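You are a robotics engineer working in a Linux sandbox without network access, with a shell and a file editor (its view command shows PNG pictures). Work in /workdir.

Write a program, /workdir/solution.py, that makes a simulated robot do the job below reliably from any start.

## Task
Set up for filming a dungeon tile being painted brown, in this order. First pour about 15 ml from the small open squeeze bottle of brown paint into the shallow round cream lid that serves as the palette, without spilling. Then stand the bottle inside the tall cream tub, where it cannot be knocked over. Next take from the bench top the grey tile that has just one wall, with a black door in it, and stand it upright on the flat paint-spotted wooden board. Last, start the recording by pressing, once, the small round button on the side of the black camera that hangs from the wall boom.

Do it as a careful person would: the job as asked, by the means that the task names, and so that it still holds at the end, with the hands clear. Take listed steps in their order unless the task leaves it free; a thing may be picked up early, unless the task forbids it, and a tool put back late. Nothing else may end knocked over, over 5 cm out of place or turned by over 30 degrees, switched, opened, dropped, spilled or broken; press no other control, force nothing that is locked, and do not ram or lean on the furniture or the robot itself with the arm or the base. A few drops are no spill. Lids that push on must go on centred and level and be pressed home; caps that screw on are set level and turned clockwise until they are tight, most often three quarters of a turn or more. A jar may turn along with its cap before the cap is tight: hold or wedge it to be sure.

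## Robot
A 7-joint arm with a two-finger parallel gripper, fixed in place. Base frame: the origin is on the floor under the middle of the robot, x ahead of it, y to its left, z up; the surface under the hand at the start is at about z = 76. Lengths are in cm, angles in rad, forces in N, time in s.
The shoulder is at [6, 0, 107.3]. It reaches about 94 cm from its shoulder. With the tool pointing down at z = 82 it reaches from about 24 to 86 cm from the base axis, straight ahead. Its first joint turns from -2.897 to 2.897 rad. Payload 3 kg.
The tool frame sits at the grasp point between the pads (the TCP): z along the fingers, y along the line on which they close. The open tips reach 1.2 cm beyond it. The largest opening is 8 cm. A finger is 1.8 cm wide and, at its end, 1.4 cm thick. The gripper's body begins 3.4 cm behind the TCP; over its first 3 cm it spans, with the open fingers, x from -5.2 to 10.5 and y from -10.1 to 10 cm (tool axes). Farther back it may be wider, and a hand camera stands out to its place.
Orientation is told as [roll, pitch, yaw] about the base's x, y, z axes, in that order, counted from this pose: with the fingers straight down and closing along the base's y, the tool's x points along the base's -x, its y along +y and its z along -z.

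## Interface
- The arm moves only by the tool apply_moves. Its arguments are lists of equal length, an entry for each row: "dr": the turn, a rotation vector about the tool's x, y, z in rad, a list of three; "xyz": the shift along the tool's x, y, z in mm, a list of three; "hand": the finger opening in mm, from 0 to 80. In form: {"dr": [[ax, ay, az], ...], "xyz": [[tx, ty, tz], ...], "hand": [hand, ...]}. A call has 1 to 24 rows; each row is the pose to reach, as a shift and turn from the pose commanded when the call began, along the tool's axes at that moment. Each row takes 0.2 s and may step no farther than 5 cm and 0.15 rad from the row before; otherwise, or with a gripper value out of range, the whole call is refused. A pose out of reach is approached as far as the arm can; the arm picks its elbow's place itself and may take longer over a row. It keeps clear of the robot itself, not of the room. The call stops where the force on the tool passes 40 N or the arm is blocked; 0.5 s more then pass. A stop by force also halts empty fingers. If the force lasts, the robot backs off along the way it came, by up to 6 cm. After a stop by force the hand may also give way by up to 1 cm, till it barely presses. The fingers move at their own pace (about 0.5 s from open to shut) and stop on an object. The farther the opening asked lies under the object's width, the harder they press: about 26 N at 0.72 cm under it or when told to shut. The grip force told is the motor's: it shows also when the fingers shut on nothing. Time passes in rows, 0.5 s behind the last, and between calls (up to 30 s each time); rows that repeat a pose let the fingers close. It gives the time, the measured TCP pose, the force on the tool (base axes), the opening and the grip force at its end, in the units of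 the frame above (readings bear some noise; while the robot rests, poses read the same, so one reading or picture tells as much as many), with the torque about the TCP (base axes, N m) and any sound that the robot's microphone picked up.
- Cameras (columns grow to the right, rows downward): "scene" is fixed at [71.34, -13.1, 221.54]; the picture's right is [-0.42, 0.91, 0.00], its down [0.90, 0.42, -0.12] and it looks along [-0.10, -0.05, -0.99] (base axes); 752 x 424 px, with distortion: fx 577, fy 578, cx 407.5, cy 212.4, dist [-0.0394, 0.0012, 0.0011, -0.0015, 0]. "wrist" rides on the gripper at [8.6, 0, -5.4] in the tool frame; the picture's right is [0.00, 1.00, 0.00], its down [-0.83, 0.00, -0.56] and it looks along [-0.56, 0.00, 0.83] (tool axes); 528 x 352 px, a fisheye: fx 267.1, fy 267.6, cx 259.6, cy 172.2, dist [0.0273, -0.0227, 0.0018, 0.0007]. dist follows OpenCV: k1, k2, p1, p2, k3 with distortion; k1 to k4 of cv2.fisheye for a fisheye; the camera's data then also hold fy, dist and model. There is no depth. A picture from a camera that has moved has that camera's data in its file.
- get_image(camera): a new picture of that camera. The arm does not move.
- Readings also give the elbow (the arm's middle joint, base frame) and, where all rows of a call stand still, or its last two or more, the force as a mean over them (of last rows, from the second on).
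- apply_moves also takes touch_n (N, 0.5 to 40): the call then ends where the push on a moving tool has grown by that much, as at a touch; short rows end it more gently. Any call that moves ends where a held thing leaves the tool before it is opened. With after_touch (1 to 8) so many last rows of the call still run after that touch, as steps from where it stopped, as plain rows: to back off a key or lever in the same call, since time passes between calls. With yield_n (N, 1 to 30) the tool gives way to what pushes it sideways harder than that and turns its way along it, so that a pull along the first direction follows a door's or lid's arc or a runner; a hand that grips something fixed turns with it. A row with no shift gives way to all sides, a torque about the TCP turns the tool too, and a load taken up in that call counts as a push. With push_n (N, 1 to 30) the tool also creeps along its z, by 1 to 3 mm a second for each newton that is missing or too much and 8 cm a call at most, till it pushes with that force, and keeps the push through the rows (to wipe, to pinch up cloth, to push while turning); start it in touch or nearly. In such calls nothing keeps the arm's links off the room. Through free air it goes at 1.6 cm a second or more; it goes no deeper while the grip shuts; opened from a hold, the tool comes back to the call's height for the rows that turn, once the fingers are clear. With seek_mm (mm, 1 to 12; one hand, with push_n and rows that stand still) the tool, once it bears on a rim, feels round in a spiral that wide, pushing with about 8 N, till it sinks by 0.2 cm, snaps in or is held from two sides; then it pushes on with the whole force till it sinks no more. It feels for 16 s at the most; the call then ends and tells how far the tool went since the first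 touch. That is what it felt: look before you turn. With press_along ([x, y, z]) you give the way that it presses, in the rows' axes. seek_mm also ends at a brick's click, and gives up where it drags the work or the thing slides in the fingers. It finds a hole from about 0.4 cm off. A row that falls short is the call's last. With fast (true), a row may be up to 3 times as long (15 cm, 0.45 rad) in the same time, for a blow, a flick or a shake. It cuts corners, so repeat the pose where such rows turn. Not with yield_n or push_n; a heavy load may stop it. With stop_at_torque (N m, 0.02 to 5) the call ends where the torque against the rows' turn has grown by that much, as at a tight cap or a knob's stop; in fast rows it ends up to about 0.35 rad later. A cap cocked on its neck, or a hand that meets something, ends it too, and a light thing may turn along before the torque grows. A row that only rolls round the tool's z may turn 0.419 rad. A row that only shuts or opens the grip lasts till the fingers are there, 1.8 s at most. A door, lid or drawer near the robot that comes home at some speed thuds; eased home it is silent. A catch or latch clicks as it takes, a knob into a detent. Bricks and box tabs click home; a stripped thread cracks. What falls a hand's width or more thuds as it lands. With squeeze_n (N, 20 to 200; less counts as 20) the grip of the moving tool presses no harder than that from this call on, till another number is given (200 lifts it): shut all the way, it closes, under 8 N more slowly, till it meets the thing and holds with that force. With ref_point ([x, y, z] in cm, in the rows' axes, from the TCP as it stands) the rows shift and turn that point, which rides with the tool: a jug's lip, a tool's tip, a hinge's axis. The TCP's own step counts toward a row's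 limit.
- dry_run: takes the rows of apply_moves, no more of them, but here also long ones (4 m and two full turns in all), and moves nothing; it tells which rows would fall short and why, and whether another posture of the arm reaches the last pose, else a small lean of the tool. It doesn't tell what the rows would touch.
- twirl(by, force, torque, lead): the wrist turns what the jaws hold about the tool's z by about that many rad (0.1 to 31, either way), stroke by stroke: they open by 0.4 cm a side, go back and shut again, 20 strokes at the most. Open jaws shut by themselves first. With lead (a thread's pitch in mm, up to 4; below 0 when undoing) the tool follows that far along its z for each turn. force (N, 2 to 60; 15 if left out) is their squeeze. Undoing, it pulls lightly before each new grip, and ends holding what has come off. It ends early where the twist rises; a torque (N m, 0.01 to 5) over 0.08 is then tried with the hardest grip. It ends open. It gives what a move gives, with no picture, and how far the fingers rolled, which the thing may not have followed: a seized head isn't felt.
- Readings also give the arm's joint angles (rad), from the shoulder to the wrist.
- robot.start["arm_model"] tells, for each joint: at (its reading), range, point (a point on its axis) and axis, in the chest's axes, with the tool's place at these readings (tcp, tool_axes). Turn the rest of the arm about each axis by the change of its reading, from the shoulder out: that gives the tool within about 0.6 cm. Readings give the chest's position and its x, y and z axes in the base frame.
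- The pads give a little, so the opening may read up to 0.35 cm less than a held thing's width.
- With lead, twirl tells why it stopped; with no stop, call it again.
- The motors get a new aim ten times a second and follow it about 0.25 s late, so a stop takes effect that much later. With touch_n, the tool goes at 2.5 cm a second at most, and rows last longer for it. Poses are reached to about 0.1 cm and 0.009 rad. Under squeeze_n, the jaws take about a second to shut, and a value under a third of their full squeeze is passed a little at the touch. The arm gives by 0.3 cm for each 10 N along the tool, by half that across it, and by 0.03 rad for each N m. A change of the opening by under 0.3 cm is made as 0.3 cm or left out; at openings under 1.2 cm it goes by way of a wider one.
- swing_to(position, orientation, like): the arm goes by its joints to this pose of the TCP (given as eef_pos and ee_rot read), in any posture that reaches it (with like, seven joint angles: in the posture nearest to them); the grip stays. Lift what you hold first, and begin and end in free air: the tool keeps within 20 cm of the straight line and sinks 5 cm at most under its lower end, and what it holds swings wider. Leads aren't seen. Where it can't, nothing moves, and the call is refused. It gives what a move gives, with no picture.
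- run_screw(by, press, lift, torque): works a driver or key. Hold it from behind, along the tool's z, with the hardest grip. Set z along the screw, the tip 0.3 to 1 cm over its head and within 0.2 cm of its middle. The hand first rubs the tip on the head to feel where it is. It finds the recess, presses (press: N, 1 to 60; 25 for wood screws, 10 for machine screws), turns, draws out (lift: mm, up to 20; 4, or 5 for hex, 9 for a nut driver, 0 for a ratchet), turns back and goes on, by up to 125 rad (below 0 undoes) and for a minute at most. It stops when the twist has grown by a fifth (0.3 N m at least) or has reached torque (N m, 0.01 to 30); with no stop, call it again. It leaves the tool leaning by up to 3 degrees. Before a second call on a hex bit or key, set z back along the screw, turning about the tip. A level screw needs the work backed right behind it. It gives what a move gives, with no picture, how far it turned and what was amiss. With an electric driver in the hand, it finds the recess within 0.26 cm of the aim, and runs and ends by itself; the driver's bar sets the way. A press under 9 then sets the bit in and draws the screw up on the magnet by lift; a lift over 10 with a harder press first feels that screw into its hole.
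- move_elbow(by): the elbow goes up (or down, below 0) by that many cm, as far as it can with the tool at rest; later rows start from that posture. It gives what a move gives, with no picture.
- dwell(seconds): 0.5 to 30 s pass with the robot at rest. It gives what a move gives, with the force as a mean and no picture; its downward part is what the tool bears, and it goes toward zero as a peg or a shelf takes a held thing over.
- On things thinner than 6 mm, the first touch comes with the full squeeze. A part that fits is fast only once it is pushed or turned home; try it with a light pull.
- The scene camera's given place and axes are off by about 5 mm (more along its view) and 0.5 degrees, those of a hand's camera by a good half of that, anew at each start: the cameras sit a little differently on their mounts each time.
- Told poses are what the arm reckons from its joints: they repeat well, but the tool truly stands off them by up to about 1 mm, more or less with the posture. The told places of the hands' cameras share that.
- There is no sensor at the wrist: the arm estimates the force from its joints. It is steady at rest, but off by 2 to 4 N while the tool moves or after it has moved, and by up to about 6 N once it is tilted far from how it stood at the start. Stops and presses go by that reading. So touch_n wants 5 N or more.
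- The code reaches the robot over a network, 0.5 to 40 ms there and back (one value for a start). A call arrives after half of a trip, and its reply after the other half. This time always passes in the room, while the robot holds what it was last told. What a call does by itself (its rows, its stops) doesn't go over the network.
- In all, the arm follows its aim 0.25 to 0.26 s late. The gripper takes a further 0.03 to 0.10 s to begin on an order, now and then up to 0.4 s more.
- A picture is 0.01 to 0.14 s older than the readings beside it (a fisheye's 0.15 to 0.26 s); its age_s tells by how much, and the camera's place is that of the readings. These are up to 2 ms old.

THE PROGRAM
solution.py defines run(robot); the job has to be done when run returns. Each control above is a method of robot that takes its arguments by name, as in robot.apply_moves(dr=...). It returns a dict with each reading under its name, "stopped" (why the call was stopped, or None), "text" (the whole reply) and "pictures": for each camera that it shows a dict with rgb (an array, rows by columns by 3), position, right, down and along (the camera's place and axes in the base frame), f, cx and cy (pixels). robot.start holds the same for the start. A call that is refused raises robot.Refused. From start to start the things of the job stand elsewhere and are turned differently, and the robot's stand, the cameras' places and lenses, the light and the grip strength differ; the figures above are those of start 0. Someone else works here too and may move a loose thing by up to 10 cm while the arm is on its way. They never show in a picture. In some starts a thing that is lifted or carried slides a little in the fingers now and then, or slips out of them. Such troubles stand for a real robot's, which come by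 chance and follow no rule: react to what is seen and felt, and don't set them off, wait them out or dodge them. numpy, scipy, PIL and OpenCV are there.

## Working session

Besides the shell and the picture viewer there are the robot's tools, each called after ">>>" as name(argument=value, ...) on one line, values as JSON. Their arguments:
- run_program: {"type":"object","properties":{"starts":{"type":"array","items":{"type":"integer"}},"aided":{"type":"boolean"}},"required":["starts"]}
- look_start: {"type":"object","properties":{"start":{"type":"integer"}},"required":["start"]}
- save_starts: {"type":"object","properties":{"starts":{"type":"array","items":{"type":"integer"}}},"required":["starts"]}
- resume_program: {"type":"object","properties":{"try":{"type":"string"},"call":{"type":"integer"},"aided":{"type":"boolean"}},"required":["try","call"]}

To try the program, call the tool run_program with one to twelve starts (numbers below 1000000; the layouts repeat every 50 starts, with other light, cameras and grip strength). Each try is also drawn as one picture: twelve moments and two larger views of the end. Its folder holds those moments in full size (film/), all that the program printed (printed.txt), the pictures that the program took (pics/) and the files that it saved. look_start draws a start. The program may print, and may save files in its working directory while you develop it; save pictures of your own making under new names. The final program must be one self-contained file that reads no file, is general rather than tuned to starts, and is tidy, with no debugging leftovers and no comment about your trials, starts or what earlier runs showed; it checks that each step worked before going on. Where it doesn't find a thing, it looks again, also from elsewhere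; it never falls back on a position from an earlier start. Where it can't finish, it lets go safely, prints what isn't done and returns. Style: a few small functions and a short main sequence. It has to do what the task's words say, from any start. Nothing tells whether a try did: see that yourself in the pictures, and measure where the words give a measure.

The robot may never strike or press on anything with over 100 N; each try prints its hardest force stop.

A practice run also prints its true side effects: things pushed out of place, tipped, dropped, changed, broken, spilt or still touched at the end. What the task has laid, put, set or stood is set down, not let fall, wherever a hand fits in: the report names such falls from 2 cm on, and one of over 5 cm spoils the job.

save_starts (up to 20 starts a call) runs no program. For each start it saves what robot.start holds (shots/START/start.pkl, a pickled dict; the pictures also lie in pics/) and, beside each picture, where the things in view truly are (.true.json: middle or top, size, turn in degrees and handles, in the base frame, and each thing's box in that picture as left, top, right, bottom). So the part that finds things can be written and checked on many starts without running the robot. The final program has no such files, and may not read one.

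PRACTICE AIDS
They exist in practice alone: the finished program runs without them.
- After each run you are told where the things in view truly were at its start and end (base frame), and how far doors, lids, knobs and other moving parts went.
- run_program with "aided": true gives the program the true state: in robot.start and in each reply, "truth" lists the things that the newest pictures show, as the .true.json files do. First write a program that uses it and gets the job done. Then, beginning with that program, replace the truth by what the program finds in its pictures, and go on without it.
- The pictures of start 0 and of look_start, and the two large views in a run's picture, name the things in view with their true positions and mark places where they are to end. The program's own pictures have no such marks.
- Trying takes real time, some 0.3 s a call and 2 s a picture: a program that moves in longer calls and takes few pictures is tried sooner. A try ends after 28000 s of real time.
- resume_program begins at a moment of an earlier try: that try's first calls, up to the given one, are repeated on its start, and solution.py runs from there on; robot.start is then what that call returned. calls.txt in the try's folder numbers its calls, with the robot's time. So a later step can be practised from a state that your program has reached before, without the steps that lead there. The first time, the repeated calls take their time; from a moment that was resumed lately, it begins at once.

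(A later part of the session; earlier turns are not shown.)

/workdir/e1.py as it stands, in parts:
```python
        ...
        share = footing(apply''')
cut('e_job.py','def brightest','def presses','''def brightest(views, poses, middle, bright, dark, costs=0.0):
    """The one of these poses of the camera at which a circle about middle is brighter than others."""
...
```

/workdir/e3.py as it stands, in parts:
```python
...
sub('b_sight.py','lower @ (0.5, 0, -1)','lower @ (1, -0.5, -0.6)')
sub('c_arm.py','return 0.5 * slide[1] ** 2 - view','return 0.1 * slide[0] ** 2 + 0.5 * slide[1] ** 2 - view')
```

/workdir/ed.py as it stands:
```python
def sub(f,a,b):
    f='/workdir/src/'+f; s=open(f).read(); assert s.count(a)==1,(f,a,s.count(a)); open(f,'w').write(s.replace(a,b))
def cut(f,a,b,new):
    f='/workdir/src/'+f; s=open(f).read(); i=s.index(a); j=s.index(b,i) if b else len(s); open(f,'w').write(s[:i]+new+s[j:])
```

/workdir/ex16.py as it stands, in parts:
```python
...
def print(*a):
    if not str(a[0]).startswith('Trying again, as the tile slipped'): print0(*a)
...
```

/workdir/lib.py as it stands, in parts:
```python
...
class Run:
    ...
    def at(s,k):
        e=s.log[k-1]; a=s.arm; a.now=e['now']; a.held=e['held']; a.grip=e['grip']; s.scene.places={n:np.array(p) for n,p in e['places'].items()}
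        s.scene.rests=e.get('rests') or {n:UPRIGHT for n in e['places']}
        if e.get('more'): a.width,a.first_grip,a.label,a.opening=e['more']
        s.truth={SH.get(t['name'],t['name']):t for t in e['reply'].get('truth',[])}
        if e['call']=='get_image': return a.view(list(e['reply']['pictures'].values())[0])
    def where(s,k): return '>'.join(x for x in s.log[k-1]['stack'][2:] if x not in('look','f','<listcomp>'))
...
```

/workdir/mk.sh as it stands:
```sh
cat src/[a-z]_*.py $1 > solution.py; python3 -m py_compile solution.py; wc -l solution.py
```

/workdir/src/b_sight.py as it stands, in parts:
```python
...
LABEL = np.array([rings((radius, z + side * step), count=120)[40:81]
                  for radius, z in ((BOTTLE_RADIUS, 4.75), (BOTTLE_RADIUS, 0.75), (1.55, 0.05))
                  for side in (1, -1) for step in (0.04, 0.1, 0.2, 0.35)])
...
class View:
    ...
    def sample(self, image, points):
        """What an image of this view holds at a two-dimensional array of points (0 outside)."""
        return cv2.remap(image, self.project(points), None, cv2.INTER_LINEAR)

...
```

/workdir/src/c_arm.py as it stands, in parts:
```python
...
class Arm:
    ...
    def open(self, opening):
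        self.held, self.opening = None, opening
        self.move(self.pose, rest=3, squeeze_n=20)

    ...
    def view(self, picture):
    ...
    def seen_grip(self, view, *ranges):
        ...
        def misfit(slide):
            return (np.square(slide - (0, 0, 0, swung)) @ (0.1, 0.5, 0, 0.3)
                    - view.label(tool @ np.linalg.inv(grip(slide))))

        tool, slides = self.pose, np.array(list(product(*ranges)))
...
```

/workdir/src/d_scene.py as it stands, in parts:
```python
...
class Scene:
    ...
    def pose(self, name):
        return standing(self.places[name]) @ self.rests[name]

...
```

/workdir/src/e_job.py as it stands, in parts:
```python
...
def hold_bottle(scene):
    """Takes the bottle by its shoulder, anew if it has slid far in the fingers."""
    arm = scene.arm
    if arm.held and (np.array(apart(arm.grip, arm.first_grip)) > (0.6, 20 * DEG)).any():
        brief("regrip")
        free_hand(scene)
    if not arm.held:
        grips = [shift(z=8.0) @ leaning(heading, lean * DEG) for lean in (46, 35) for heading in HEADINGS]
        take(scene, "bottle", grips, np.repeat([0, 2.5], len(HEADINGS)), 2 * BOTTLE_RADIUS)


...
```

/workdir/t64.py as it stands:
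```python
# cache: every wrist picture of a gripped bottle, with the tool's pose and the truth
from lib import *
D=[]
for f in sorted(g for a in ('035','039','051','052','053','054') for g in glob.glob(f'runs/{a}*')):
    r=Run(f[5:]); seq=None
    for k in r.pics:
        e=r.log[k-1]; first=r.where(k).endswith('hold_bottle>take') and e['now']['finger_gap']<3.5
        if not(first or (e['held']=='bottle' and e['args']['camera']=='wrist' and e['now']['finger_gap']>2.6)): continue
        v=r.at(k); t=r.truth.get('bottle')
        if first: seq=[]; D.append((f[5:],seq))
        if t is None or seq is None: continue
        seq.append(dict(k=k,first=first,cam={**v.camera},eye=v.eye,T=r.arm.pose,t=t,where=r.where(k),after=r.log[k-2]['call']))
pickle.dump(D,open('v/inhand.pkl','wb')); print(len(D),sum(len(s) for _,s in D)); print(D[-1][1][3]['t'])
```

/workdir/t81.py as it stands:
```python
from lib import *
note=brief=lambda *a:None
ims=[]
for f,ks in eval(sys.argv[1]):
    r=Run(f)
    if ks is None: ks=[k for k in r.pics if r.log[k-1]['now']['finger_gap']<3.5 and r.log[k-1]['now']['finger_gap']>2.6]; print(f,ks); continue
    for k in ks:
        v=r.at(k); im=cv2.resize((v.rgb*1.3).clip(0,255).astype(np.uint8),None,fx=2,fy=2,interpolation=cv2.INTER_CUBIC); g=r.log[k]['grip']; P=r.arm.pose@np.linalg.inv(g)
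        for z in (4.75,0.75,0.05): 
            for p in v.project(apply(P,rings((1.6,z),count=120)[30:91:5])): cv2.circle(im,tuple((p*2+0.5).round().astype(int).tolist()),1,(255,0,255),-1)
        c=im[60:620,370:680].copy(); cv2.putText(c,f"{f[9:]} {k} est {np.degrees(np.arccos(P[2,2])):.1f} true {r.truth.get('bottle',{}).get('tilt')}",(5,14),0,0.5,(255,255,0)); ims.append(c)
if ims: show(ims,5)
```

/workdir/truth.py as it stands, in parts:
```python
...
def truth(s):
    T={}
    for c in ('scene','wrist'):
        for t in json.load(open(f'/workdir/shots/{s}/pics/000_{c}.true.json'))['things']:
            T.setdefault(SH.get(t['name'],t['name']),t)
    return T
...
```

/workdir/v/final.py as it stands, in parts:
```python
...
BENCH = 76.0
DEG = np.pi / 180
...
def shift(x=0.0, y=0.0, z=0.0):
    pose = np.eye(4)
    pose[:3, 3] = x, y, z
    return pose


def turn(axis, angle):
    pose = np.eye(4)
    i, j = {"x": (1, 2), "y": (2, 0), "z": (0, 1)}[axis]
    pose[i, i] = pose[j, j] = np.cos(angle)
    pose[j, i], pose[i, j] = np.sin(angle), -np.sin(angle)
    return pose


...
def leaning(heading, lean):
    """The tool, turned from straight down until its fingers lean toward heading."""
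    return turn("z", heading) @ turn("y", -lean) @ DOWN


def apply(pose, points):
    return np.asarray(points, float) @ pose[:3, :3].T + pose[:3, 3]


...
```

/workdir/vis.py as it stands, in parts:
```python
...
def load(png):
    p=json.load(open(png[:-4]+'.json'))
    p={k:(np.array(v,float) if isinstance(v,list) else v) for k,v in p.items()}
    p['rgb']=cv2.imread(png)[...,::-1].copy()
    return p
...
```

View /workdir/v/a.png

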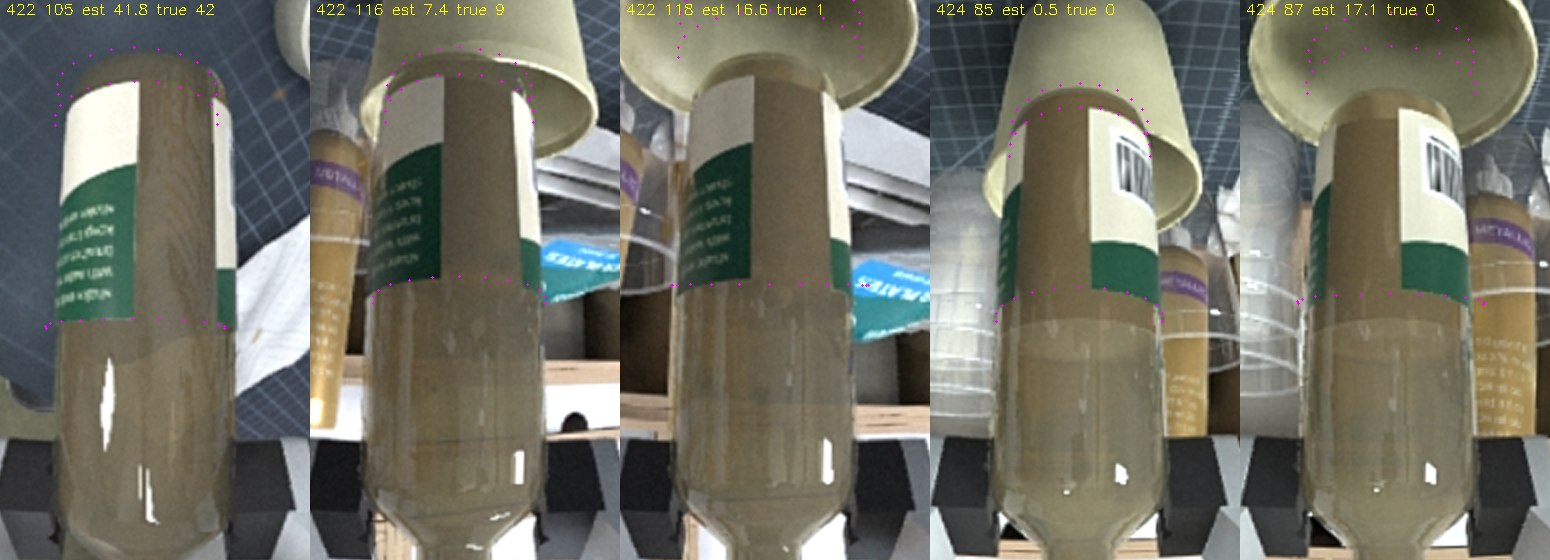

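```bash
cd /workdir && export OMP_NUM_THREADS=1 OPENBLAS_NUM_THREADS=1 && sed -i "s/('035','039','051','052','053','054')/('051','052','053','054','055','056','059','060')/" t64.py && time python3 t64.py && cat > t102.py <<'E'
from lib import *
D=pickle.load(open('v/inhand.pkl','rb'))
class V(View):
    def __init__(s,e):
        s.camera=e['cam']; s.eye=e['eye']; s.axes=np.array([s.camera[k] for k in('right','down','along')]); s.rgb=s.camera['rgb'].astype(np.float32)
def label(v,b,fw):
    c=np.log(v.sample(v.rgb,apply(b,LABEL))+8).reshape(3,2,-1,3); up,lo,ft=c[:,0]-c[:,1]
    e=np.tanh(2.5*np.array([up@(1,-1,-0.3),lo@(-0.5,0,1),ft[:,0]]))
    if b[2,3]<BENCH+0.8 and b[2,2]>0.995: return e.mean()
    return e[:2].mean()+fw*(np.tanh(1.5*np.linalg.norm(ft,axis=1)).mean()-0.5)
def track(seq,back=0.3,fw=0):
    out=[]
    for e in seq:
        v=V(e); T=e['T']
        if e['first']: first=shift(z=8)@leaning(0,np.arccos(-T[2,2])); last=np.zeros(4); ranges=(np.arange(-1.2,1.3,0.2),(-0.15,0.15),np.arange(-0.3,0.4,0.1),[0])
        else: ranges=([0],(-0.15,0.15),np.arange(-0.4,1.5,0.2),np.arange(-9,40,3)*DEG)
        kk=0 if e['first'] else 0.5
        grip=lambda s:shift(s[0]+kk*s[2],s[1],s[2])@first@turn('y',s[3])
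        mis=lambda s:0.1*s[0]**2+0.5*s[1]**2+(0.3 if s[3]>last[3] else back)*(s[3]-last[3])**2-label(v,T@np.linalg.inv(grip(s)),fw)
        S=np.array(list(product(*ranges))); vals=np.array([mis(s) for s in S]); st=S[vals.argmin()]
        b=minimize(mis,st,method='Nelder-Mead',options={'initial_simplex':[st,*st+np.diag(np.ptp(S,axis=0)/20)],'xatol':2e-3})
        far=(abs(S[:,3]-b.x[3])>6*DEG)|(abs(S[:,0]-b.x[0])>0.6); rival=vals[far].min(); x=b.x
        if not e['first'] and b.fun>-0.2: x=last
        g=grip(x*(1,0,1,1)); d=x[3]-last[3]
        if e['first']: first=g
        else: last=x
        P=T@np.linalg.inv(g); t=e['t']
        out.append((e['k'],np.degrees(np.arccos(min(1,P[2,2])))-t['tilt'],np.linalg.norm(apply(P,(0,0,5.05))-t['centre']),b.fun,rival,x[3]/DEG,'watch' in e['where'] and 'pour' in e['where'] and t['tilt']>78,x[2],d/DEG))
    return np.array(out)
for opt in eval(sys.argv[1]):
    R=[(f,track(s,**opt)) for f,s in D if s]
    A=np.concatenate([r for _,r in R]); w=(A[:,6]>0)&(A[:,2]<0.75); sl=w&((A[:,5]>3)|(A[:,7]>0.25))
    print(opt,'gross',int((A[:,2]>0.75).sum()),'tilt still',A[w&~sl,1].mean().round(2),A[w&~sl,1].std().round(2),'slid',A[sl,1].mean().round(2),A[sl,1].std().round(2),'range',A[w,1].min().round(1),A[w,1].max().round(1),'score',np.percentile(-A[:,3],[0,2,50]).round(2),'margin',np.percentile(A[:,4]-A[:,3],[0,1,2,10,50]).round(2),'back',np.sort(A[:,8])[:6].round(1))
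    print('   ',[(f,r[r[:,2]>0.75,0].astype(int).tolist()[:5]) for f,r in R if (r[:,2]>0.75).any()],flush=True)
E
time (python3 t102.py "[{},dict(back=2.5),dict(back=2.5,fw=0.5)]" > o1.txt & python3 t102.py "[dict(fw=0.3),dict(back=2.5,fw=0.3),dict(back=2.5,fw=0.15)]" > o2.txt; wait); cat o1.txt o2.txt
```

```text
106 1368
{'name': 'earth stone paint bottle', 'centre': [78.5, 25.7, 80.9], 'size': [3.2, 3.2, 10.1], 'yaw': -77.0, 'tilt': 86, 'foot_top_z': [78.6, 83.2]}
Still running in the background as job /tmp/bash_jobs.1000/6b55cbac0c6b (pid 12079).
real	1m41.421s
user	1m30.852s
sys	0m7.380s
```

```bash
cd /workdir && cat o1.txt o2.txt
```

```text
{} gross 3 tilt still 0.94 0.91 slid 0.97 0.9 range -1.1 4.0 score [0.22 0.33 0.6 ] margin [0.01 0.11 0.13 0.19 0.29] back [-17.3 -16.6  -5.   -2.1  -1.9  -1.9]
    [('055_start38', [153]), ('060_start422', [118]), ('060_start424', [87])]
{'back': 2.5} gross 1 tilt still 0.94 0.91 slid 0.97 0.9 range -1.2 4.0 score [0.22 0.33 0.6 ] margin [0.1  0.13 0.14 0.2  0.29] back [-4.8 -1.9 -1.8 -1.8 -1.8 -1.7]
    [('055_start38', [153])]
{'back': 2.5, 'fw': 0.5} gross 6 tilt still 0.55 0.88 slid 0.07 1.87 range -6.8 3.8 score [0.09 0.3  0.58] margin [0.02 0.08 0.1  0.19 0.27] back [-7.9 -7.5 -7.3 -6.8 -6.8 -6.5]
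    [('052_start37', [111]), ('053_start30', [50]), ('055_start38', [131, 153]), ('060_start425', [45, 48])]
{'fw': 0.3} gross 4 tilt still 0.69 0.91 slid 0.7 0.91 range -1.3 3.8 score [0.11 0.32 0.59] margin [0.02 0.13 0.15 0.21 0.28] back [-16.7  -4.6  -1.9  -1.6  -1.5  -1.5]
    [('052_start37', [111]), ('054_start27', [97]), ('055_start38', [153]), ('060_start422', [118])]
{'back': 2.5, 'fw': 0.3} gross 3 tilt still 0.68 0.91 slid 0.7 0.91 range -1.3 3.8 score [0.11 0.32 0.59] margin [0.02 0.13 0.15 0.21 0.29] back [-4.5 -1.8 -1.5 -1.5 -1.4 -1.3]
    [('052_start37', [111]), ('054_start27', [97]), ('055_start38', [153])]
{'back': 2.5, 'fw': 0.15} gross 2 tilt still 0.8 0.91 slid 0.82 0.91 range -1.2 3.9 score [0.12 0.33 0.59] margin [0.01 0.13 0.15 0.21 0.29] back [-4.7 -3.2 -1.8 -1.7 -1.6 -1.5]
    [('052_start37', [111]), ('055_start38', [153])]
```

```bash
cd /workdir && export OMP_NUM_THREADS=1 OPENBLAS_NUM_THREADS=1 && cat > /tmp/e.py <<'E'
from ed import *
sub('c_arm.py','''            return (np.square(slide - (0, 0, 0, swung)) @ (0.1, 0.5, 0, 0.3)
                    - view.label(tool @ np.linalg.inv(grip(slide))))
''','''            doubts = (0.1, 0.5, 0, 0.3 if slide[3] > swung else 2.5)  # its weight swings it one way only
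            return np.square(slide - (0, 0, 0, swung)) @ doubts - view.label(tool @ np.linalg.inv(grip(slide)))
''')
E
PYTHONPATH=. python3 /tmp/e.py; sh mk.sh dev_log.py
```

```text
1380 solution.py
```

>>> run_program(starts=[422,423,424,425,427], aided=true)

```text
start 422: the program ran to its end; ended at 302 s after 155 calls; force stops 0; side effects: none; picture: runs/063_start422/film.png
truly, at the start (base frame, cm): earth stone paint bottle middle [47.8, 42.0, 81.1], turned 128.0 degrees; palette lid middle [57.1, 17.1, 76.9], turned 48.0 degrees; cream mixing tub middle [68.8, 61.7, 80.0], turned -33.0 degrees; single doorway tile middle [24.4, 43.6, 78.9], turned 154.0 degrees; drying board middle [32.5, 20.9, 76.3], turned 120.0 degrees; overhead camera middle [55.6, 21.6, 102.7], turned to -35.0 degrees (shut -35.0, open 35.0); coiled steel cable middle [79.4, -22.4, 105.7]; spare toggle switch middle [89.3, -25.9, 109.3], turned to -20.0 degrees (shut -20.0, open 20.0); spare switch box middle [90.5, -27.6, 106.8], turned -45.0 degrees; used paper towel middle [59.1, 1.1, 76.4], its own corners [[62.9, 10.4, 76.9], [49.3, 0.5, 76.0], [55.4, -8.3, 76.4], [68.9, 1.6, 76.3]], 100% lying open; crumpled grey mailer bag middle [96.1, -17.3, 107.4], its own corners [[86.3, -15.3, 105.8], [95.5, -26.8, 106.2], [105.8, -18.9, 105.6], [96.4, -7.4, 106.2]], 70% lying open
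truly, at the end (base frame, cm): earth stone paint bottle middle [68.7, 61.5, 81.5], turned 147.0 degrees; palette lid middle [57.1, 17.1, 76.9], turned 48.0 degrees; cream mixing tub middle [68.8, 61.7, 80.0], turned -33.0 degrees; single doorway tile middle [32.7, 20.8, 79.5], turned -15.0 degrees; drying board middle [32.5, 20.9, 76.3], turned 120.0 degrees; overhead camera middle [55.6, 21.6, 102.7], turned to -34.9 degrees (shut -35.0, open 35.0)
truly, parts that move: overhead camera turns from -35 (shut) to 35 (open) degrees: -35 at the start, -35 to -34.9 on the way, -34.9 at the end; spare toggle switch turns from -20 (shut) to 20 (open) degrees: -20 at the start, -20 to -20 on the way, -20 at the end; overhead camera record key slides from 0 (shut) to 2 (open) mm: -0 at the start, -0 to 1.3 on the way, -0 at the end; camera boom turns from -12 (shut) to 75 (open) degrees: -12 at the start, -12 to -12 on the way, -12 at the end; centre unit first drawer slides from 0 (shut) to 110 (open) mm: -0 at the start, -0 to -0 on the way, -0 at the end; centre unit second drawer slides from 0 (shut) to 110 (open) mm: 0 at the start, 0 to 0 on the way, 0 at the end
tight | REFUSED swing_to it found no way there; nothing moved | tight | REFUSED swing_to it found no way there; nothing moved | (86.9/86) | SLID bottle 63 [-0.1  0.1 -0.1 -3.5] | follow [ 0.  -0.2 -0.   3. ] -0.41 | ml 8.7/48/0.8 | SLID bottle 68 [ 0.   0.  -0.3 -0.1] | ml 8.4/64 | REFUSED swing_to it found no way there; nothing moved | (88.0/87) | ml 14.0/61 | SLID bottle 102 [-0.1 -0.   0.3  8.8] | follow [ 0.   0.   0.3 11.4] -0.39 | SLID bottle 104 [-0.1  0.  -0.3  0.9] | button [ 54.7   24.77 103.42] yaw -26 q 0.96 | depth [-0.15  0.08  0.08] click | cpu 88

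start 423: the program ran to its end; ended at 380 s after 205 calls; force stops 0; side effects: none; picture: runs/063_start423/film.png
truly, at the start (base frame, cm): earth stone paint bottle middle [79.5, 26.5, 81.1], turned -171.0 degrees; palette lid middle [71.6, -5.8, 76.9], turned 4.0 degrees; cream mixing tub middle [61.3, 33.0, 80.0], turned -48.0 degrees; single doorway tile middle [76.9, 16.4, 78.9], turned -100.0 degrees; drying board middle [64.0, 11.1, 76.3], turned -34.0 degrees
truly, at the end (base frame, cm): earth stone paint bottle middle [61.1, 33.0, 81.5], turned 174.0 degrees; palette lid middle [71.6, -5.8, 76.9], turned 4.0 degrees; cream mixing tub middle [61.3, 33.0, 80.0], turned -48.0 degrees; single doorway tile middle [63.6, 11.2, 79.5], turned -79.0 degrees; drying board middle [64.0, 11.1, 76.3], turned -34.0 degrees
truly, parts that move: overhead camera record key slides from 0 (shut) to 2 (open) mm: -0 at the start, -0 to 1.4 on the way, -0 at the end; overhead camera turns from -35 (shut) to 35 (open) degrees: -35 at the start, -35 to -34.8 on the way, -34.8 at the end
(86.7/85) | ml 8.3/55 | ml 7.2/63 | (88.0/87) | ml 23.6/25 | ml 8.8/71 | (88.8/86) | ml 7.5/56 | SLID bottle 103 [-0. -0. -0. -5.] | follow [0.  0.2 0.2 6. ] -0.36 | ml 8.4/42 | SLID bottle 112 [-0.1 -0.  -0.3 -1.1] | ml 9.3/62 | (90.3/88) | ml 11.0/37 | ml 23.3/34 | follow [ 0.  -0.1  0.3 10.5] -0.59 | ml 15.2/62 | SLID bottle 146 [-0.1 -0.  -0.3  1.8] | tight | button [ 82.8   10.96 103.32] yaw -27 q 0.88 | depth [0.14 0.03 0.04] click | cpu 84

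start 424: the program ran to its end; ended at 347 s after 189 calls; force stops 0; side effects: none; picture: runs/063_start424/film.png
truly, at the start (base frame, cm): earth stone paint bottle middle [31.9, 56.2, 81.1], turned -120.0 degrees; palette lid middle [56.5, 41.5, 76.9], turned 133.0 degrees; cream mixing tub middle [73.0, 57.1, 80.0], turned 151.0 degrees; single doorway tile middle [51.6, 61.1, 78.9], turned -68.0 degrees; drying board middle [21.5, 42.9, 76.3], turned 13.0 degrees; overhead camera middle [55.6, 21.6, 102.7], turned to -35.0 degrees (shut -35.0, open 35.0)
truly, at the end (base frame, cm): earth stone paint bottle middle [72.0, 57.5, 81.5], turned 105.0 degrees; palette lid middle [56.5, 41.5, 76.9], turned 133.0 degrees; cream mixing tub middle [73.0, 57.1, 80.0], turned 151.0 degrees; single doorway tile middle [21.4, 43.3, 79.5], turned -63.0 degrees; drying board middle [21.5, 42.9, 76.3], turned 13.0 degrees; overhead camera record key middle [54.7, 24.9, 103.5], slid to -0.0 (shut 0.0, open 0.2); overhead camera middle [55.6, 21.6, 102.7], turned to -34.9 degrees (shut -35.0, open 35.0)
truly, parts that move: overhead camera turns from -35 (shut) to 35 (open) degrees: -35 at the start, -35 to -34.9 on the way, -34.9 at the end; overhead camera record key slides from 0 (shut) to 2 (open) mm: -0 at the start, -0 to 1.3 on the way, -0 at the end; centre unit first drawer slides from 0 (shut) to 110 (open) mm: -0 at the start, -0 to -0 on the way, -0 at the end; centre unit second drawer slides from 0 (shut) to 110 (open) mm: 0 at the start, 0 to 0 on the way, 0 at the end
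(86.9/85) | follow [ 0.   0.1 -0.   0.9] -0.38 | ml 24.8/16 | ml 8.2/65 | (88.1/86) | ml 6.6/56 | ml 8.9/52 | ml 10.0/67 | SLID bottle 88 [-0.   0.  -0.  -5.1] | follow [0.  0.2 0.  7. ] -0.37 | SLID bottle 90 [ 0.2  0.1 -0.2 -1.2] | (89.3/88) | SLID bottle 100 [-0.1  0.   0.  -8.7] | follow [ 0.   0.1  0.1 14.9] -0.35 | ml 8.9/35 | SLID bottle 105 [ 0.2  0.  -0.2 -0.3] | ml 24.7/26 | ml 14.4/66 | regrip | button [ 54.88  25.01 103.62] yaw -27 q 0.98 | depth [-0.19  0.07 -0.05] click | cpu 75

start 425: the program ran to its end; ended at 327 s after 163 calls; force stops 0; side effects: none; picture: runs/063_start425/film.png
truly, at the start (base frame, cm): earth stone paint bottle middle [18.3, 69.9, 81.1], turned 106.0 degrees; palette lid middle [50.1, 44.3, 76.9], turned -28.0 degrees; cream mixing tub middle [30.7, 85.1, 80.0], turned 131.0 degrees; single doorway tile middle [23.4, 42.1, 78.9], turned 28.0 degrees; drying board middle [42.0, 58.0, 76.3], turned 88.0 degrees; overhead camera middle [49.0, 49.6, 102.7], turned to -35.0 degrees (shut -35.0, open 35.0)
truly, at the end (base frame, cm): earth stone paint bottle middle [30.6, 84.8, 81.5], turned 105.0 degrees; palette lid middle [50.1, 44.3, 76.9], turned -28.0 degrees; cream mixing tub middle [30.7, 85.1, 80.0], turned 131.0 degrees; single doorway tile middle [42.0, 58.0, 79.5], turned 118.0 degrees; drying board middle [42.0, 58.0, 76.3], turned 88.0 degrees; overhead camera middle [49.0, 49.6, 102.7], turned to -34.8 degrees (shut -35.0, open 35.0)
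truly, parts that move: overhead camera turns from -35 (shut) to 35 (open) degrees: -35 at the start, -35 to -34.8 on the way, -34.8 at the end; near unit fifth drawer slides from 0 (shut) to 110 (open) mm: 0 at the start, 0 to 0 on the way, 0 at the end; near unit fourth drawer slides from 0 (shut) to 110 (open) mm: 0 at the start, 0 to 0 on the way, 0 at the end; near unit sixth drawer slides from 0 (shut) to 110 (open) mm: 0 at the start, 0 to 0 on the way, 0 at the end; near unit third drawer slides from 0 (shut) to 110 (open) mm: 0 at the start, 0 to 0 on the way, 0 at the end; near unit second drawer slides from 0 (shut) to 110 (open) mm: 0 at the start, 0 to 0 on the way, 0 at the end; centre unit first drawer slides from 0 (shut) to 110 (open) mm: -0 at the start, -0 to -0 on the way, -0 at the end; camera boom turns from -12 (shut) to 75 (open) degrees: -12 at the start, -12 to -12 on the way, -12 at the end
SLID bottle 38 [ 0.  -0.1 -0.  -3.9] | follow [0.  0.1 0.1 1.5] -0.82 | SLID bottle 41 [ 0.1 -0.1 -0.2 -0.7] | (86.9/86) | ml 7.8/62/0.9 | (87.9/87) | ml 9.1/65 | (89.4/87) | ml 12.1/54 | ml 12.1/50 | SLID bottle 90 [ 0.2  0.  -0.2 -4. ] | follow [ 0.  -0.1  0.1  7. ] -0.69 | ml 7.0/54 | SLID bottle 100 [0.7 0.  0.3 4. ] | follow [ 0.  -0.2  0.8 10.5] -0.76 | SLID bottle 102 [ 0.1 -0.  -0.2  0.8] | button [ 45.91  51.28 103.42] yaw 16 q 0.94 | depth [ 0.11  0.07 -0.01] click | cpu 82

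start 427: the program ran to its end; ended at 564 s after 311 calls; force stops 0; side effects: something was spilt; picture: runs/063_start427/film.png
truly, at the start (base frame, cm): earth stone paint bottle middle [41.2, 78.4, 81.1], turned -116.0 degrees; palette lid middle [56.5, 43.6, 76.9], turned 168.0 degrees; cream mixing tub middle [30.5, 80.5, 80.0], turned -136.0 degrees; single doorway tile middle [5.4, 75.9, 78.9], turned 19.0 degrees; drying board middle [26.1, 54.0, 76.3], turned 137.0 degrees; coiled steel cable middle [58.2, -1.2, 105.7]; spare toggle switch middle [68.1, -4.7, 109.3], turned to -20.0 degrees (shut -20.0, open 20.0); crumpled grey mailer bag middle [74.9, 3.9, 107.4], its own corners [[65.0, 5.9, 105.8], [74.3, -5.6, 106.2], [84.6, 2.3, 105.6], [75.2, 13.8, 106.2]], 70% lying open; overhead camera middle [34.4, 42.9, 102.7], turned to -35.0 degrees (shut -35.0, open 35.0); spare switch box middle [69.3, -6.4, 106.8], turned -45.0 degrees; castle grey paint bottle cap middle [59.4, 31.8, 87.5], turned -105.0 degrees; long narrow carton middle [75.1, -11.9, 112.1], turned -45.0 degrees; tripod camera shutter key middle [71.2, 26.4, 89.1], slid to -0.0 (shut 0.0, open 0.2)
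truly, at the end (base frame, cm): earth stone paint bottle middle [42.3, 23.8, 77.6], turned 43.0 degrees; palette lid middle [56.5, 43.6, 76.9], turned 168.0 degrees; cream mixing tub middle [30.5, 80.5, 80.0], turned -136.0 degrees; single doorway tile middle [5.4, 75.9, 78.9], turned 19.0 degrees; drying board middle [26.1, 54.0, 76.3], turned 137.0 degrees; overhead camera middle [34.4, 42.9, 102.7], turned to -35.0 degrees (shut -35.0, open 35.0); coiled steel cable middle [58.2, -1.2, 105.7]; spare toggle switch middle [68.1, -4.7, 109.3], turned to -20.0 degrees (shut -20.0, open 20.0)
truly, parts that move: spare toggle switch turns from -20 (shut) to 20 (open) degrees: -20 at the start, -20 to -20 on the way, -20 at the end; overhead camera turns from -35 (shut) to 35 (open) degrees: -35 at the start, -35 to -35 on the way, -35 at the end; tripod camera shutter key slides from 0 (shut) to 2 (open) mm: -0 at the start, -0 to -0 on the way, -0 at the end; camera boom turns from -12 (shut) to 75 (open) degrees: -12 at the start, -12 to -12 on the way, -12 at the end; tripod camera record key slides from 0 (shut) to 2 (open) mm: -0 at the start, -0 to -0 on the way, -0 at the end; wing unit fourth drawer slides from 0 (shut) to 110 (open) mm: 0 at the start, 0 to 0 on the way, 0 at the end; wing unit third drawer slides from 0 (shut) to 110 (open) mm: 0 at the start, 0 to 0 on the way, 0 at the end; overhead camera record key slides from 0 (shut) to 2 (open) mm: -0 at the start, -0 to -0 on the way, -0 at the end
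Trying again, as the bottle slipped out of the fingers.
Trying again, as the bottle slipped out of the fingers.
Trying again, as the bottle isn't to be found.
Trying again, as the bottle isn't to be found.
Stopped, as the bottle isn't to be found. Not done: stand the bottle in the tub; stand the tile on the board; start the recording
survey missed camera | STOP 34 take stopped in row 4: the held thing left the tool; the commanded pose is now t | found bottle [41.5 78.3 76. ] up [0. 0. 1.] | tight | (86.4/85) | ml 9.1/54 | SLID bottle 110 [-0.4 -0.   0.1 -7.2] | follow [ 0.  -0.   0.1  6.9] -0.71 | ml 6.2/62 | tight | SLID bottle 113 [-0.   0.  -0.1 -0.4] | follow [ 0.   0.   0.4 12.1] -0.62 | (88.1/88) | ml 16.7/51 | follow [ 0.   0.1  0.9 20. ] -0.27 | ml 24.6/24/0.9 | SLID bottle 156 [-0.1  0.1 -0.6  4.4] | follow [ 0.   0.2  0.4 12.6] -0.45 | ml 15.8/51 | STOP 159 travel the held thing left the tool; the commanded pose is now the measured one | SOUND 159 travel thud | lost bottle [-0.02  0.47  0.  ] 0.03 | lost bottle [0.01 1.05 0.  ] 0.13 | cpu 218
```

```bash
cd /workdir && export OMP_NUM_THREADS=1 OPENBLAS_NUM_THREADS=1 && cat > t103.py <<'E'
from lib import *
r=Run(sys.argv[1]); a,b=int(sys.argv[2]),int(sys.argv[3])
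for k in range(a,b):
    e=r.log[k-1]; r.at(k); n=e['now']; s=f"{k} {e['call'][:9]:9} {r.where(k)[-34:]:34} t{n['time_s']:.0f} gap {n['finger_gap']:.2f} F {n['gripper_force']:.0f} z {n['eef_pos'][2]:.0f}"
    t=r.truth.get('bottle')
    if t and e['held']: s+=f" true {(r.arm.pose[:3,:3].T@(np.array(t['centre'])-r.arm.pose[:3,3])).round(1)} tilt {t['tilt']}"
    if e['call']=='get_image' and e['held'] or n['stopped'] or k>b-8: print(s)
E
python3 t103.py 063_start427 30 162; python3 t81.py "[('063_start427',[110,113,141,148,156])]" 2>&1 | tail -1
```

```text
34 apply_mov pour_portion>hold_bottle>take>move t82 gap 1.01 F 0 z 88 true [ 5.1 -0.1  5.1] tilt 0
67 get_image t>pour_portion>reach>go>look_round t134 gap 3.09 F 18 z 90 true [ 2.2 -0.   2.1] tilt 42
74 get_image t>pour_portion>reach>go>look_round t149 gap 3.09 F 18 z 91 true [ 2.3 -0.   2.1] tilt 53
83 get_image attempt>pour_portion>reach>confirm t165 gap 3.09 F 18 z 87 true [2.2 0.  2.2] tilt 42
85 get_image pour>attempt>pour_portion>watch    t169 gap 3.09 F 18 z 82 true [2.2 0.  2.1] tilt 78
88 get_image pour>attempt>pour_portion>watch    t176 gap 3.09 F 18 z 81 true [2.2 0.  2.2] tilt 85
90 get_image pour>attempt>pour_portion>watch    t181 gap 3.09 F 18 z 81 true [2.2 0.  2.2] tilt 85
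95 get_image pour>attempt>lid_content>inspect   t193 gap 3.07 F 18 z 87 true [2.2 0.  2.1] tilt 40
110 get_image pour>attempt>lid_content>inspect   t219 gap 2.98 F 18 z 87 true [ 1.9 -0.   2.5] tilt 47
113 get_image t>pour_portion>reach>go>look_round t251 gap 2.98 F 18 z 91 true [1.9 0.  2.6] tilt 47
119 get_image t>pour_portion>reach>go>look_round t259 gap 2.98 F 18 z 90 true [1.8 0.  2.5] tilt 35
124 get_image attempt>pour_portion>reach>confirm t282 gap 2.98 F 18 z 86 true [1.8 0.  2.9] tilt 39
126 get_image pour>attempt>pour_portion>watch    t286 gap 2.98 F 19 z 85 true [ 1.8 -0.   2.9] tilt 80
129 get_image pour>attempt>pour_portion>watch    t293 gap 2.98 F 18 z 85 true [1.8 0.  2.9] tilt 88
131 get_image pour>attempt>pour_portion>watch    t298 gap 2.98 F 18 z 85 true [1.8 0.  2.9] tilt 88
136 get_image pour>attempt>lid_content>inspect   t310 gap 2.98 F 18 z 87 true [1.8 0.  2.9] tilt 42
145 get_image pour>attempt>lid_content>inspect   t326 gap 2.98 F 18 z 87 true [ 1.9 -0.   2.9] tilt 31
155 dwell     pt>lid_content>gaze>go>travel>wait t344 gap 2.98 F 18 z 87 true [1.9 0.1 2.9] tilt 22
156 get_image pour>attempt>lid_content>inspect   t344 gap 2.98 F 18 z 87 true [1.9 0.1 2.9] tilt 22
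157 swing_to  >stow_bottle>reach>go>travel>swing t351 gap 2.96 F 17 z 97 true [ 1.9 -0.   3.2] tilt 16
158 swing_to  >stow_bottle>reach>go>travel>swing t353 gap 2.94 F 18 z 111 true [2.  0.1 3.4] tilt 16
159 swing_to  >stow_bottle>reach>go>travel>swing t355 gap 1.09 F 0 z 120 true [14.3 15.8 37.3] tilt 90
160 apply_mov stow>attempt>free_hand>open>move   t356 gap 7.98 F 0 z 120
161 swing_to  e_hand>search>gaze>go>travel>swing t358 gap 7.98 F 0 z 106
AttributeError: 'NoneType' object has no attribute 'rgb'
```

```bash
cd /workdir && export OMP_NUM_THREADS=1 OPENBLAS_NUM_THREADS=1 && cat > t104.py <<'E'
from lib import *
for f in sorted(g for a in sys.argv[1:] for g in glob.glob(f'runs/{a}*')):
    r=Run(f[5:]); seq=[]; out=[]
    for k,e in enumerate(r.log,1):
        n=e['now']
        if e['held']!='bottle' or n['finger_gap']<2.4:
            if seq: out.append(seq); seq=[]
            continue
        if e['call']=='get_image': continue
        t=[t for t in e['reply'].get('truth',[]) if t['name']=='earth stone paint bottle']
        if t: seq.append((n['time_s'],np.linalg.norm(np.array(t[0]['centre'])-n['eef_pos'])+5.05,n['finger_gap']))
    s=''
    for q in out:
        q=np.array(q); z=np.maximum.accumulate(np.convolve(np.pad(q[:,1],1,'edge'),np.ones(3)/3,'valid'))
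        steps=[]; last=z[0]
        for t,v in zip(q[:,0],z):
            if v-last>0.13:
                if steps and t-steps[-1][0]<8: steps[-1][1]+=v-last
                else: steps.append([t,v-last])
                last=v
        s+=f" [{q[0,0]:.0f}-{q[-1,0]:.0f}s z {z[0]:.1f}->{z[-1]:.1f} gap {q[0,2]:.2f}->{q[-1,2]:.2f} "+' '.join(f'{d:.1f}@{t:.0f}' for t,d in steps)+']'
    if '@' in s: print(f[5:8],f[14:],s)
    else: print(f[14:],end=' ')
E
python3 t104.py 051 052 053 054 055 056 059 060 063
```

```text
133 234 28 29 30 31 32 335 052 121  [68-163s z 8.0->8.3 gap 3.08->2.99 0.2@130 0.2@160]
223 28 052 29  [63-253s z 8.0->8.9 gap 3.12->2.97 0.1@77 0.1@153 0.4@203 0.1@233] [275-420s z 8.0->8.4 gap 3.10->2.97 0.1@339 0.2@389] [482-522s z 8.0->8.0 gap 2.99->2.97 ]
30 31 052 32  [66-216s z 7.9->8.1 gap 2.98->2.98 0.2@193]
325 33 36 052 37  [64-271s z 8.1->8.4 gap 3.11->2.97 0.2@164 0.2@239] [327-465s z 7.9->8.4 gap 3.11->2.97 0.3@425 0.2@434]
38 22 28 053 29  [67-252s z 8.0->8.2 gap 3.12->2.97 0.1@212]
053 30  [68-191s z 7.9->8.1 gap 3.12->3.10 0.1@174]
31 32 33 053 34  [73-226s z 8.1->8.3 gap 2.99->2.95 0.1@95]
22 26 054 27  [67-221s z 8.0->8.6 gap 2.99->2.98 0.4@79 0.1@175] [244-354s z 8.1->8.7 gap 3.04->2.98 0.4@254 0.1@321 0.1@348] [374-395s z 8.3->8.9 gap 2.98->2.96 0.4@385]
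054 35  [69-201s z 8.0->8.2 gap 3.12->2.99 0.2@128] [224-307s z 8.0->8.3 gap 3.09->2.99 0.2@290]
054 36  [73-283s z 7.9->8.1 gap 2.99->2.99 0.1@117] [317-338s z 8.1->8.1 gap 3.08->2.97 ]
37 054 38  [105-260s z 8.0->8.5 gap 3.11->2.99 0.1@194 0.3@244] [284-297s z 8.1->8.1 gap 3.06->3.06 ]
39 055 21  [75-244s z 8.0->8.1 gap 3.10->3.07 0.1@244]
055 22  [81-211s z 8.1->8.5 gap 3.02->2.98 0.2@90 0.1@172] [241-311s z 8.0->8.0 gap 3.08->3.02 ]
055 26  [62-210s z 8.3->8.6 gap 3.00->2.97 0.2@190]
055 27  [125-346s z 8.2->8.5 gap 2.99->2.98 0.1@258 0.1@300] [399-414s z 7.9->8.0 gap 3.04->3.04 ]
36 37 055 38  [80-312s z 8.0->8.2 gap 3.10->2.99 0.1@289] [335-408s z 8.0->8.0 gap 3.04->3.01 ]
400 401 056 402  [68-249s z 8.0->8.1 gap 3.13->2.99 0.1@171]
403 404 056 405  [70-227s z 8.0->8.2 gap 3.13->3.10 0.1@84]
056 406  [96-212s z 8.0->8.4 gap 3.09->2.98 0.1@122 0.2@201]
056 407  [66-197s z 8.0->8.3 gap 3.06->2.99 0.2@186]
056 408  [69-220s z 8.0->8.1 gap 3.12->3.08 0.1@145]
409 059 410  [58-154s z 8.0->8.3 gap 3.00->2.98 0.3@141]
059 411  [93-184s z 8.0->8.2 gap 3.10->2.97 0.1@175]
059 412  [53-244s z 8.0->8.2 gap 3.10->3.10 0.1@230] [270-287s z 8.0->8.0 gap 3.10->3.10 ]
059 413  [52-194s z 8.0->8.8 gap 3.12->2.98 0.3@175 0.4@183 0.1@194]
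414 415 416 417 418 419 412 060 420  [116-320s z 7.9->8.6 gap 3.07->2.98 0.3@299 0.4@314]
060 422  [66-243s z 8.0->8.5 gap 3.02->2.97 0.3@229]
423 060 424  [58-174s z 8.1->8.3 gap 3.01->2.97 0.2@63]
060 425  [97-238s z 8.0->8.2 gap 3.12->3.00 0.1@224]
060 427  [78-255s z 8.0->8.4 gap 3.00->2.96 0.1@156 0.2@243] [278-378s z 8.0->8.2 gap 3.02->2.98 0.1@337]
060 429  [61-176s z 8.0->8.1 gap 3.13->3.08 0.1@72]
060 434  [69-207s z 8.0->8.6 gap 2.98->2.96 0.2@189 0.4@200]
060 438  [60-263s z 8.1->8.3 gap 3.10->2.95 0.1@249]
063 422  [66-228s z 7.9->8.2 gap 3.02->2.97 0.3@208]
063 423  [64-293s z 8.0->8.2 gap 3.12->2.98 0.1@274]
063 424  [63-233s z 8.0->8.6 gap 3.01->2.97 0.4@217 0.2@227] [260-275s z 7.9->8.0 gap 3.10->3.06 ]
063 425  [67-218s z 7.9->8.7 gap 3.12->2.96 0.6@197 0.2@205]
063 427  [113-353s z 8.0->8.9 gap 3.13->2.94 0.1@148 0.3@279 0.3@344 0.1@353]
```

```bash
cd /workdir && export OMP_NUM_THREADS=1 OPENBLAS_NUM_THREADS=1 && cat > /tmp/e.py <<'E'
from ed import *
sub('e_job.py','grips = [shift(z=8.0) @ leaning','grips = [shift(z=7.5) @ leaning')
sub('e_job.py','"""Takes the bottle by its shoulder, anew','"""Takes the bottle just under its shoulder, anew')
E
PYTHONPATH=. python3 /tmp/e.py; sh mk.sh dev_log.py
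```

```text
1380 solution.py
```

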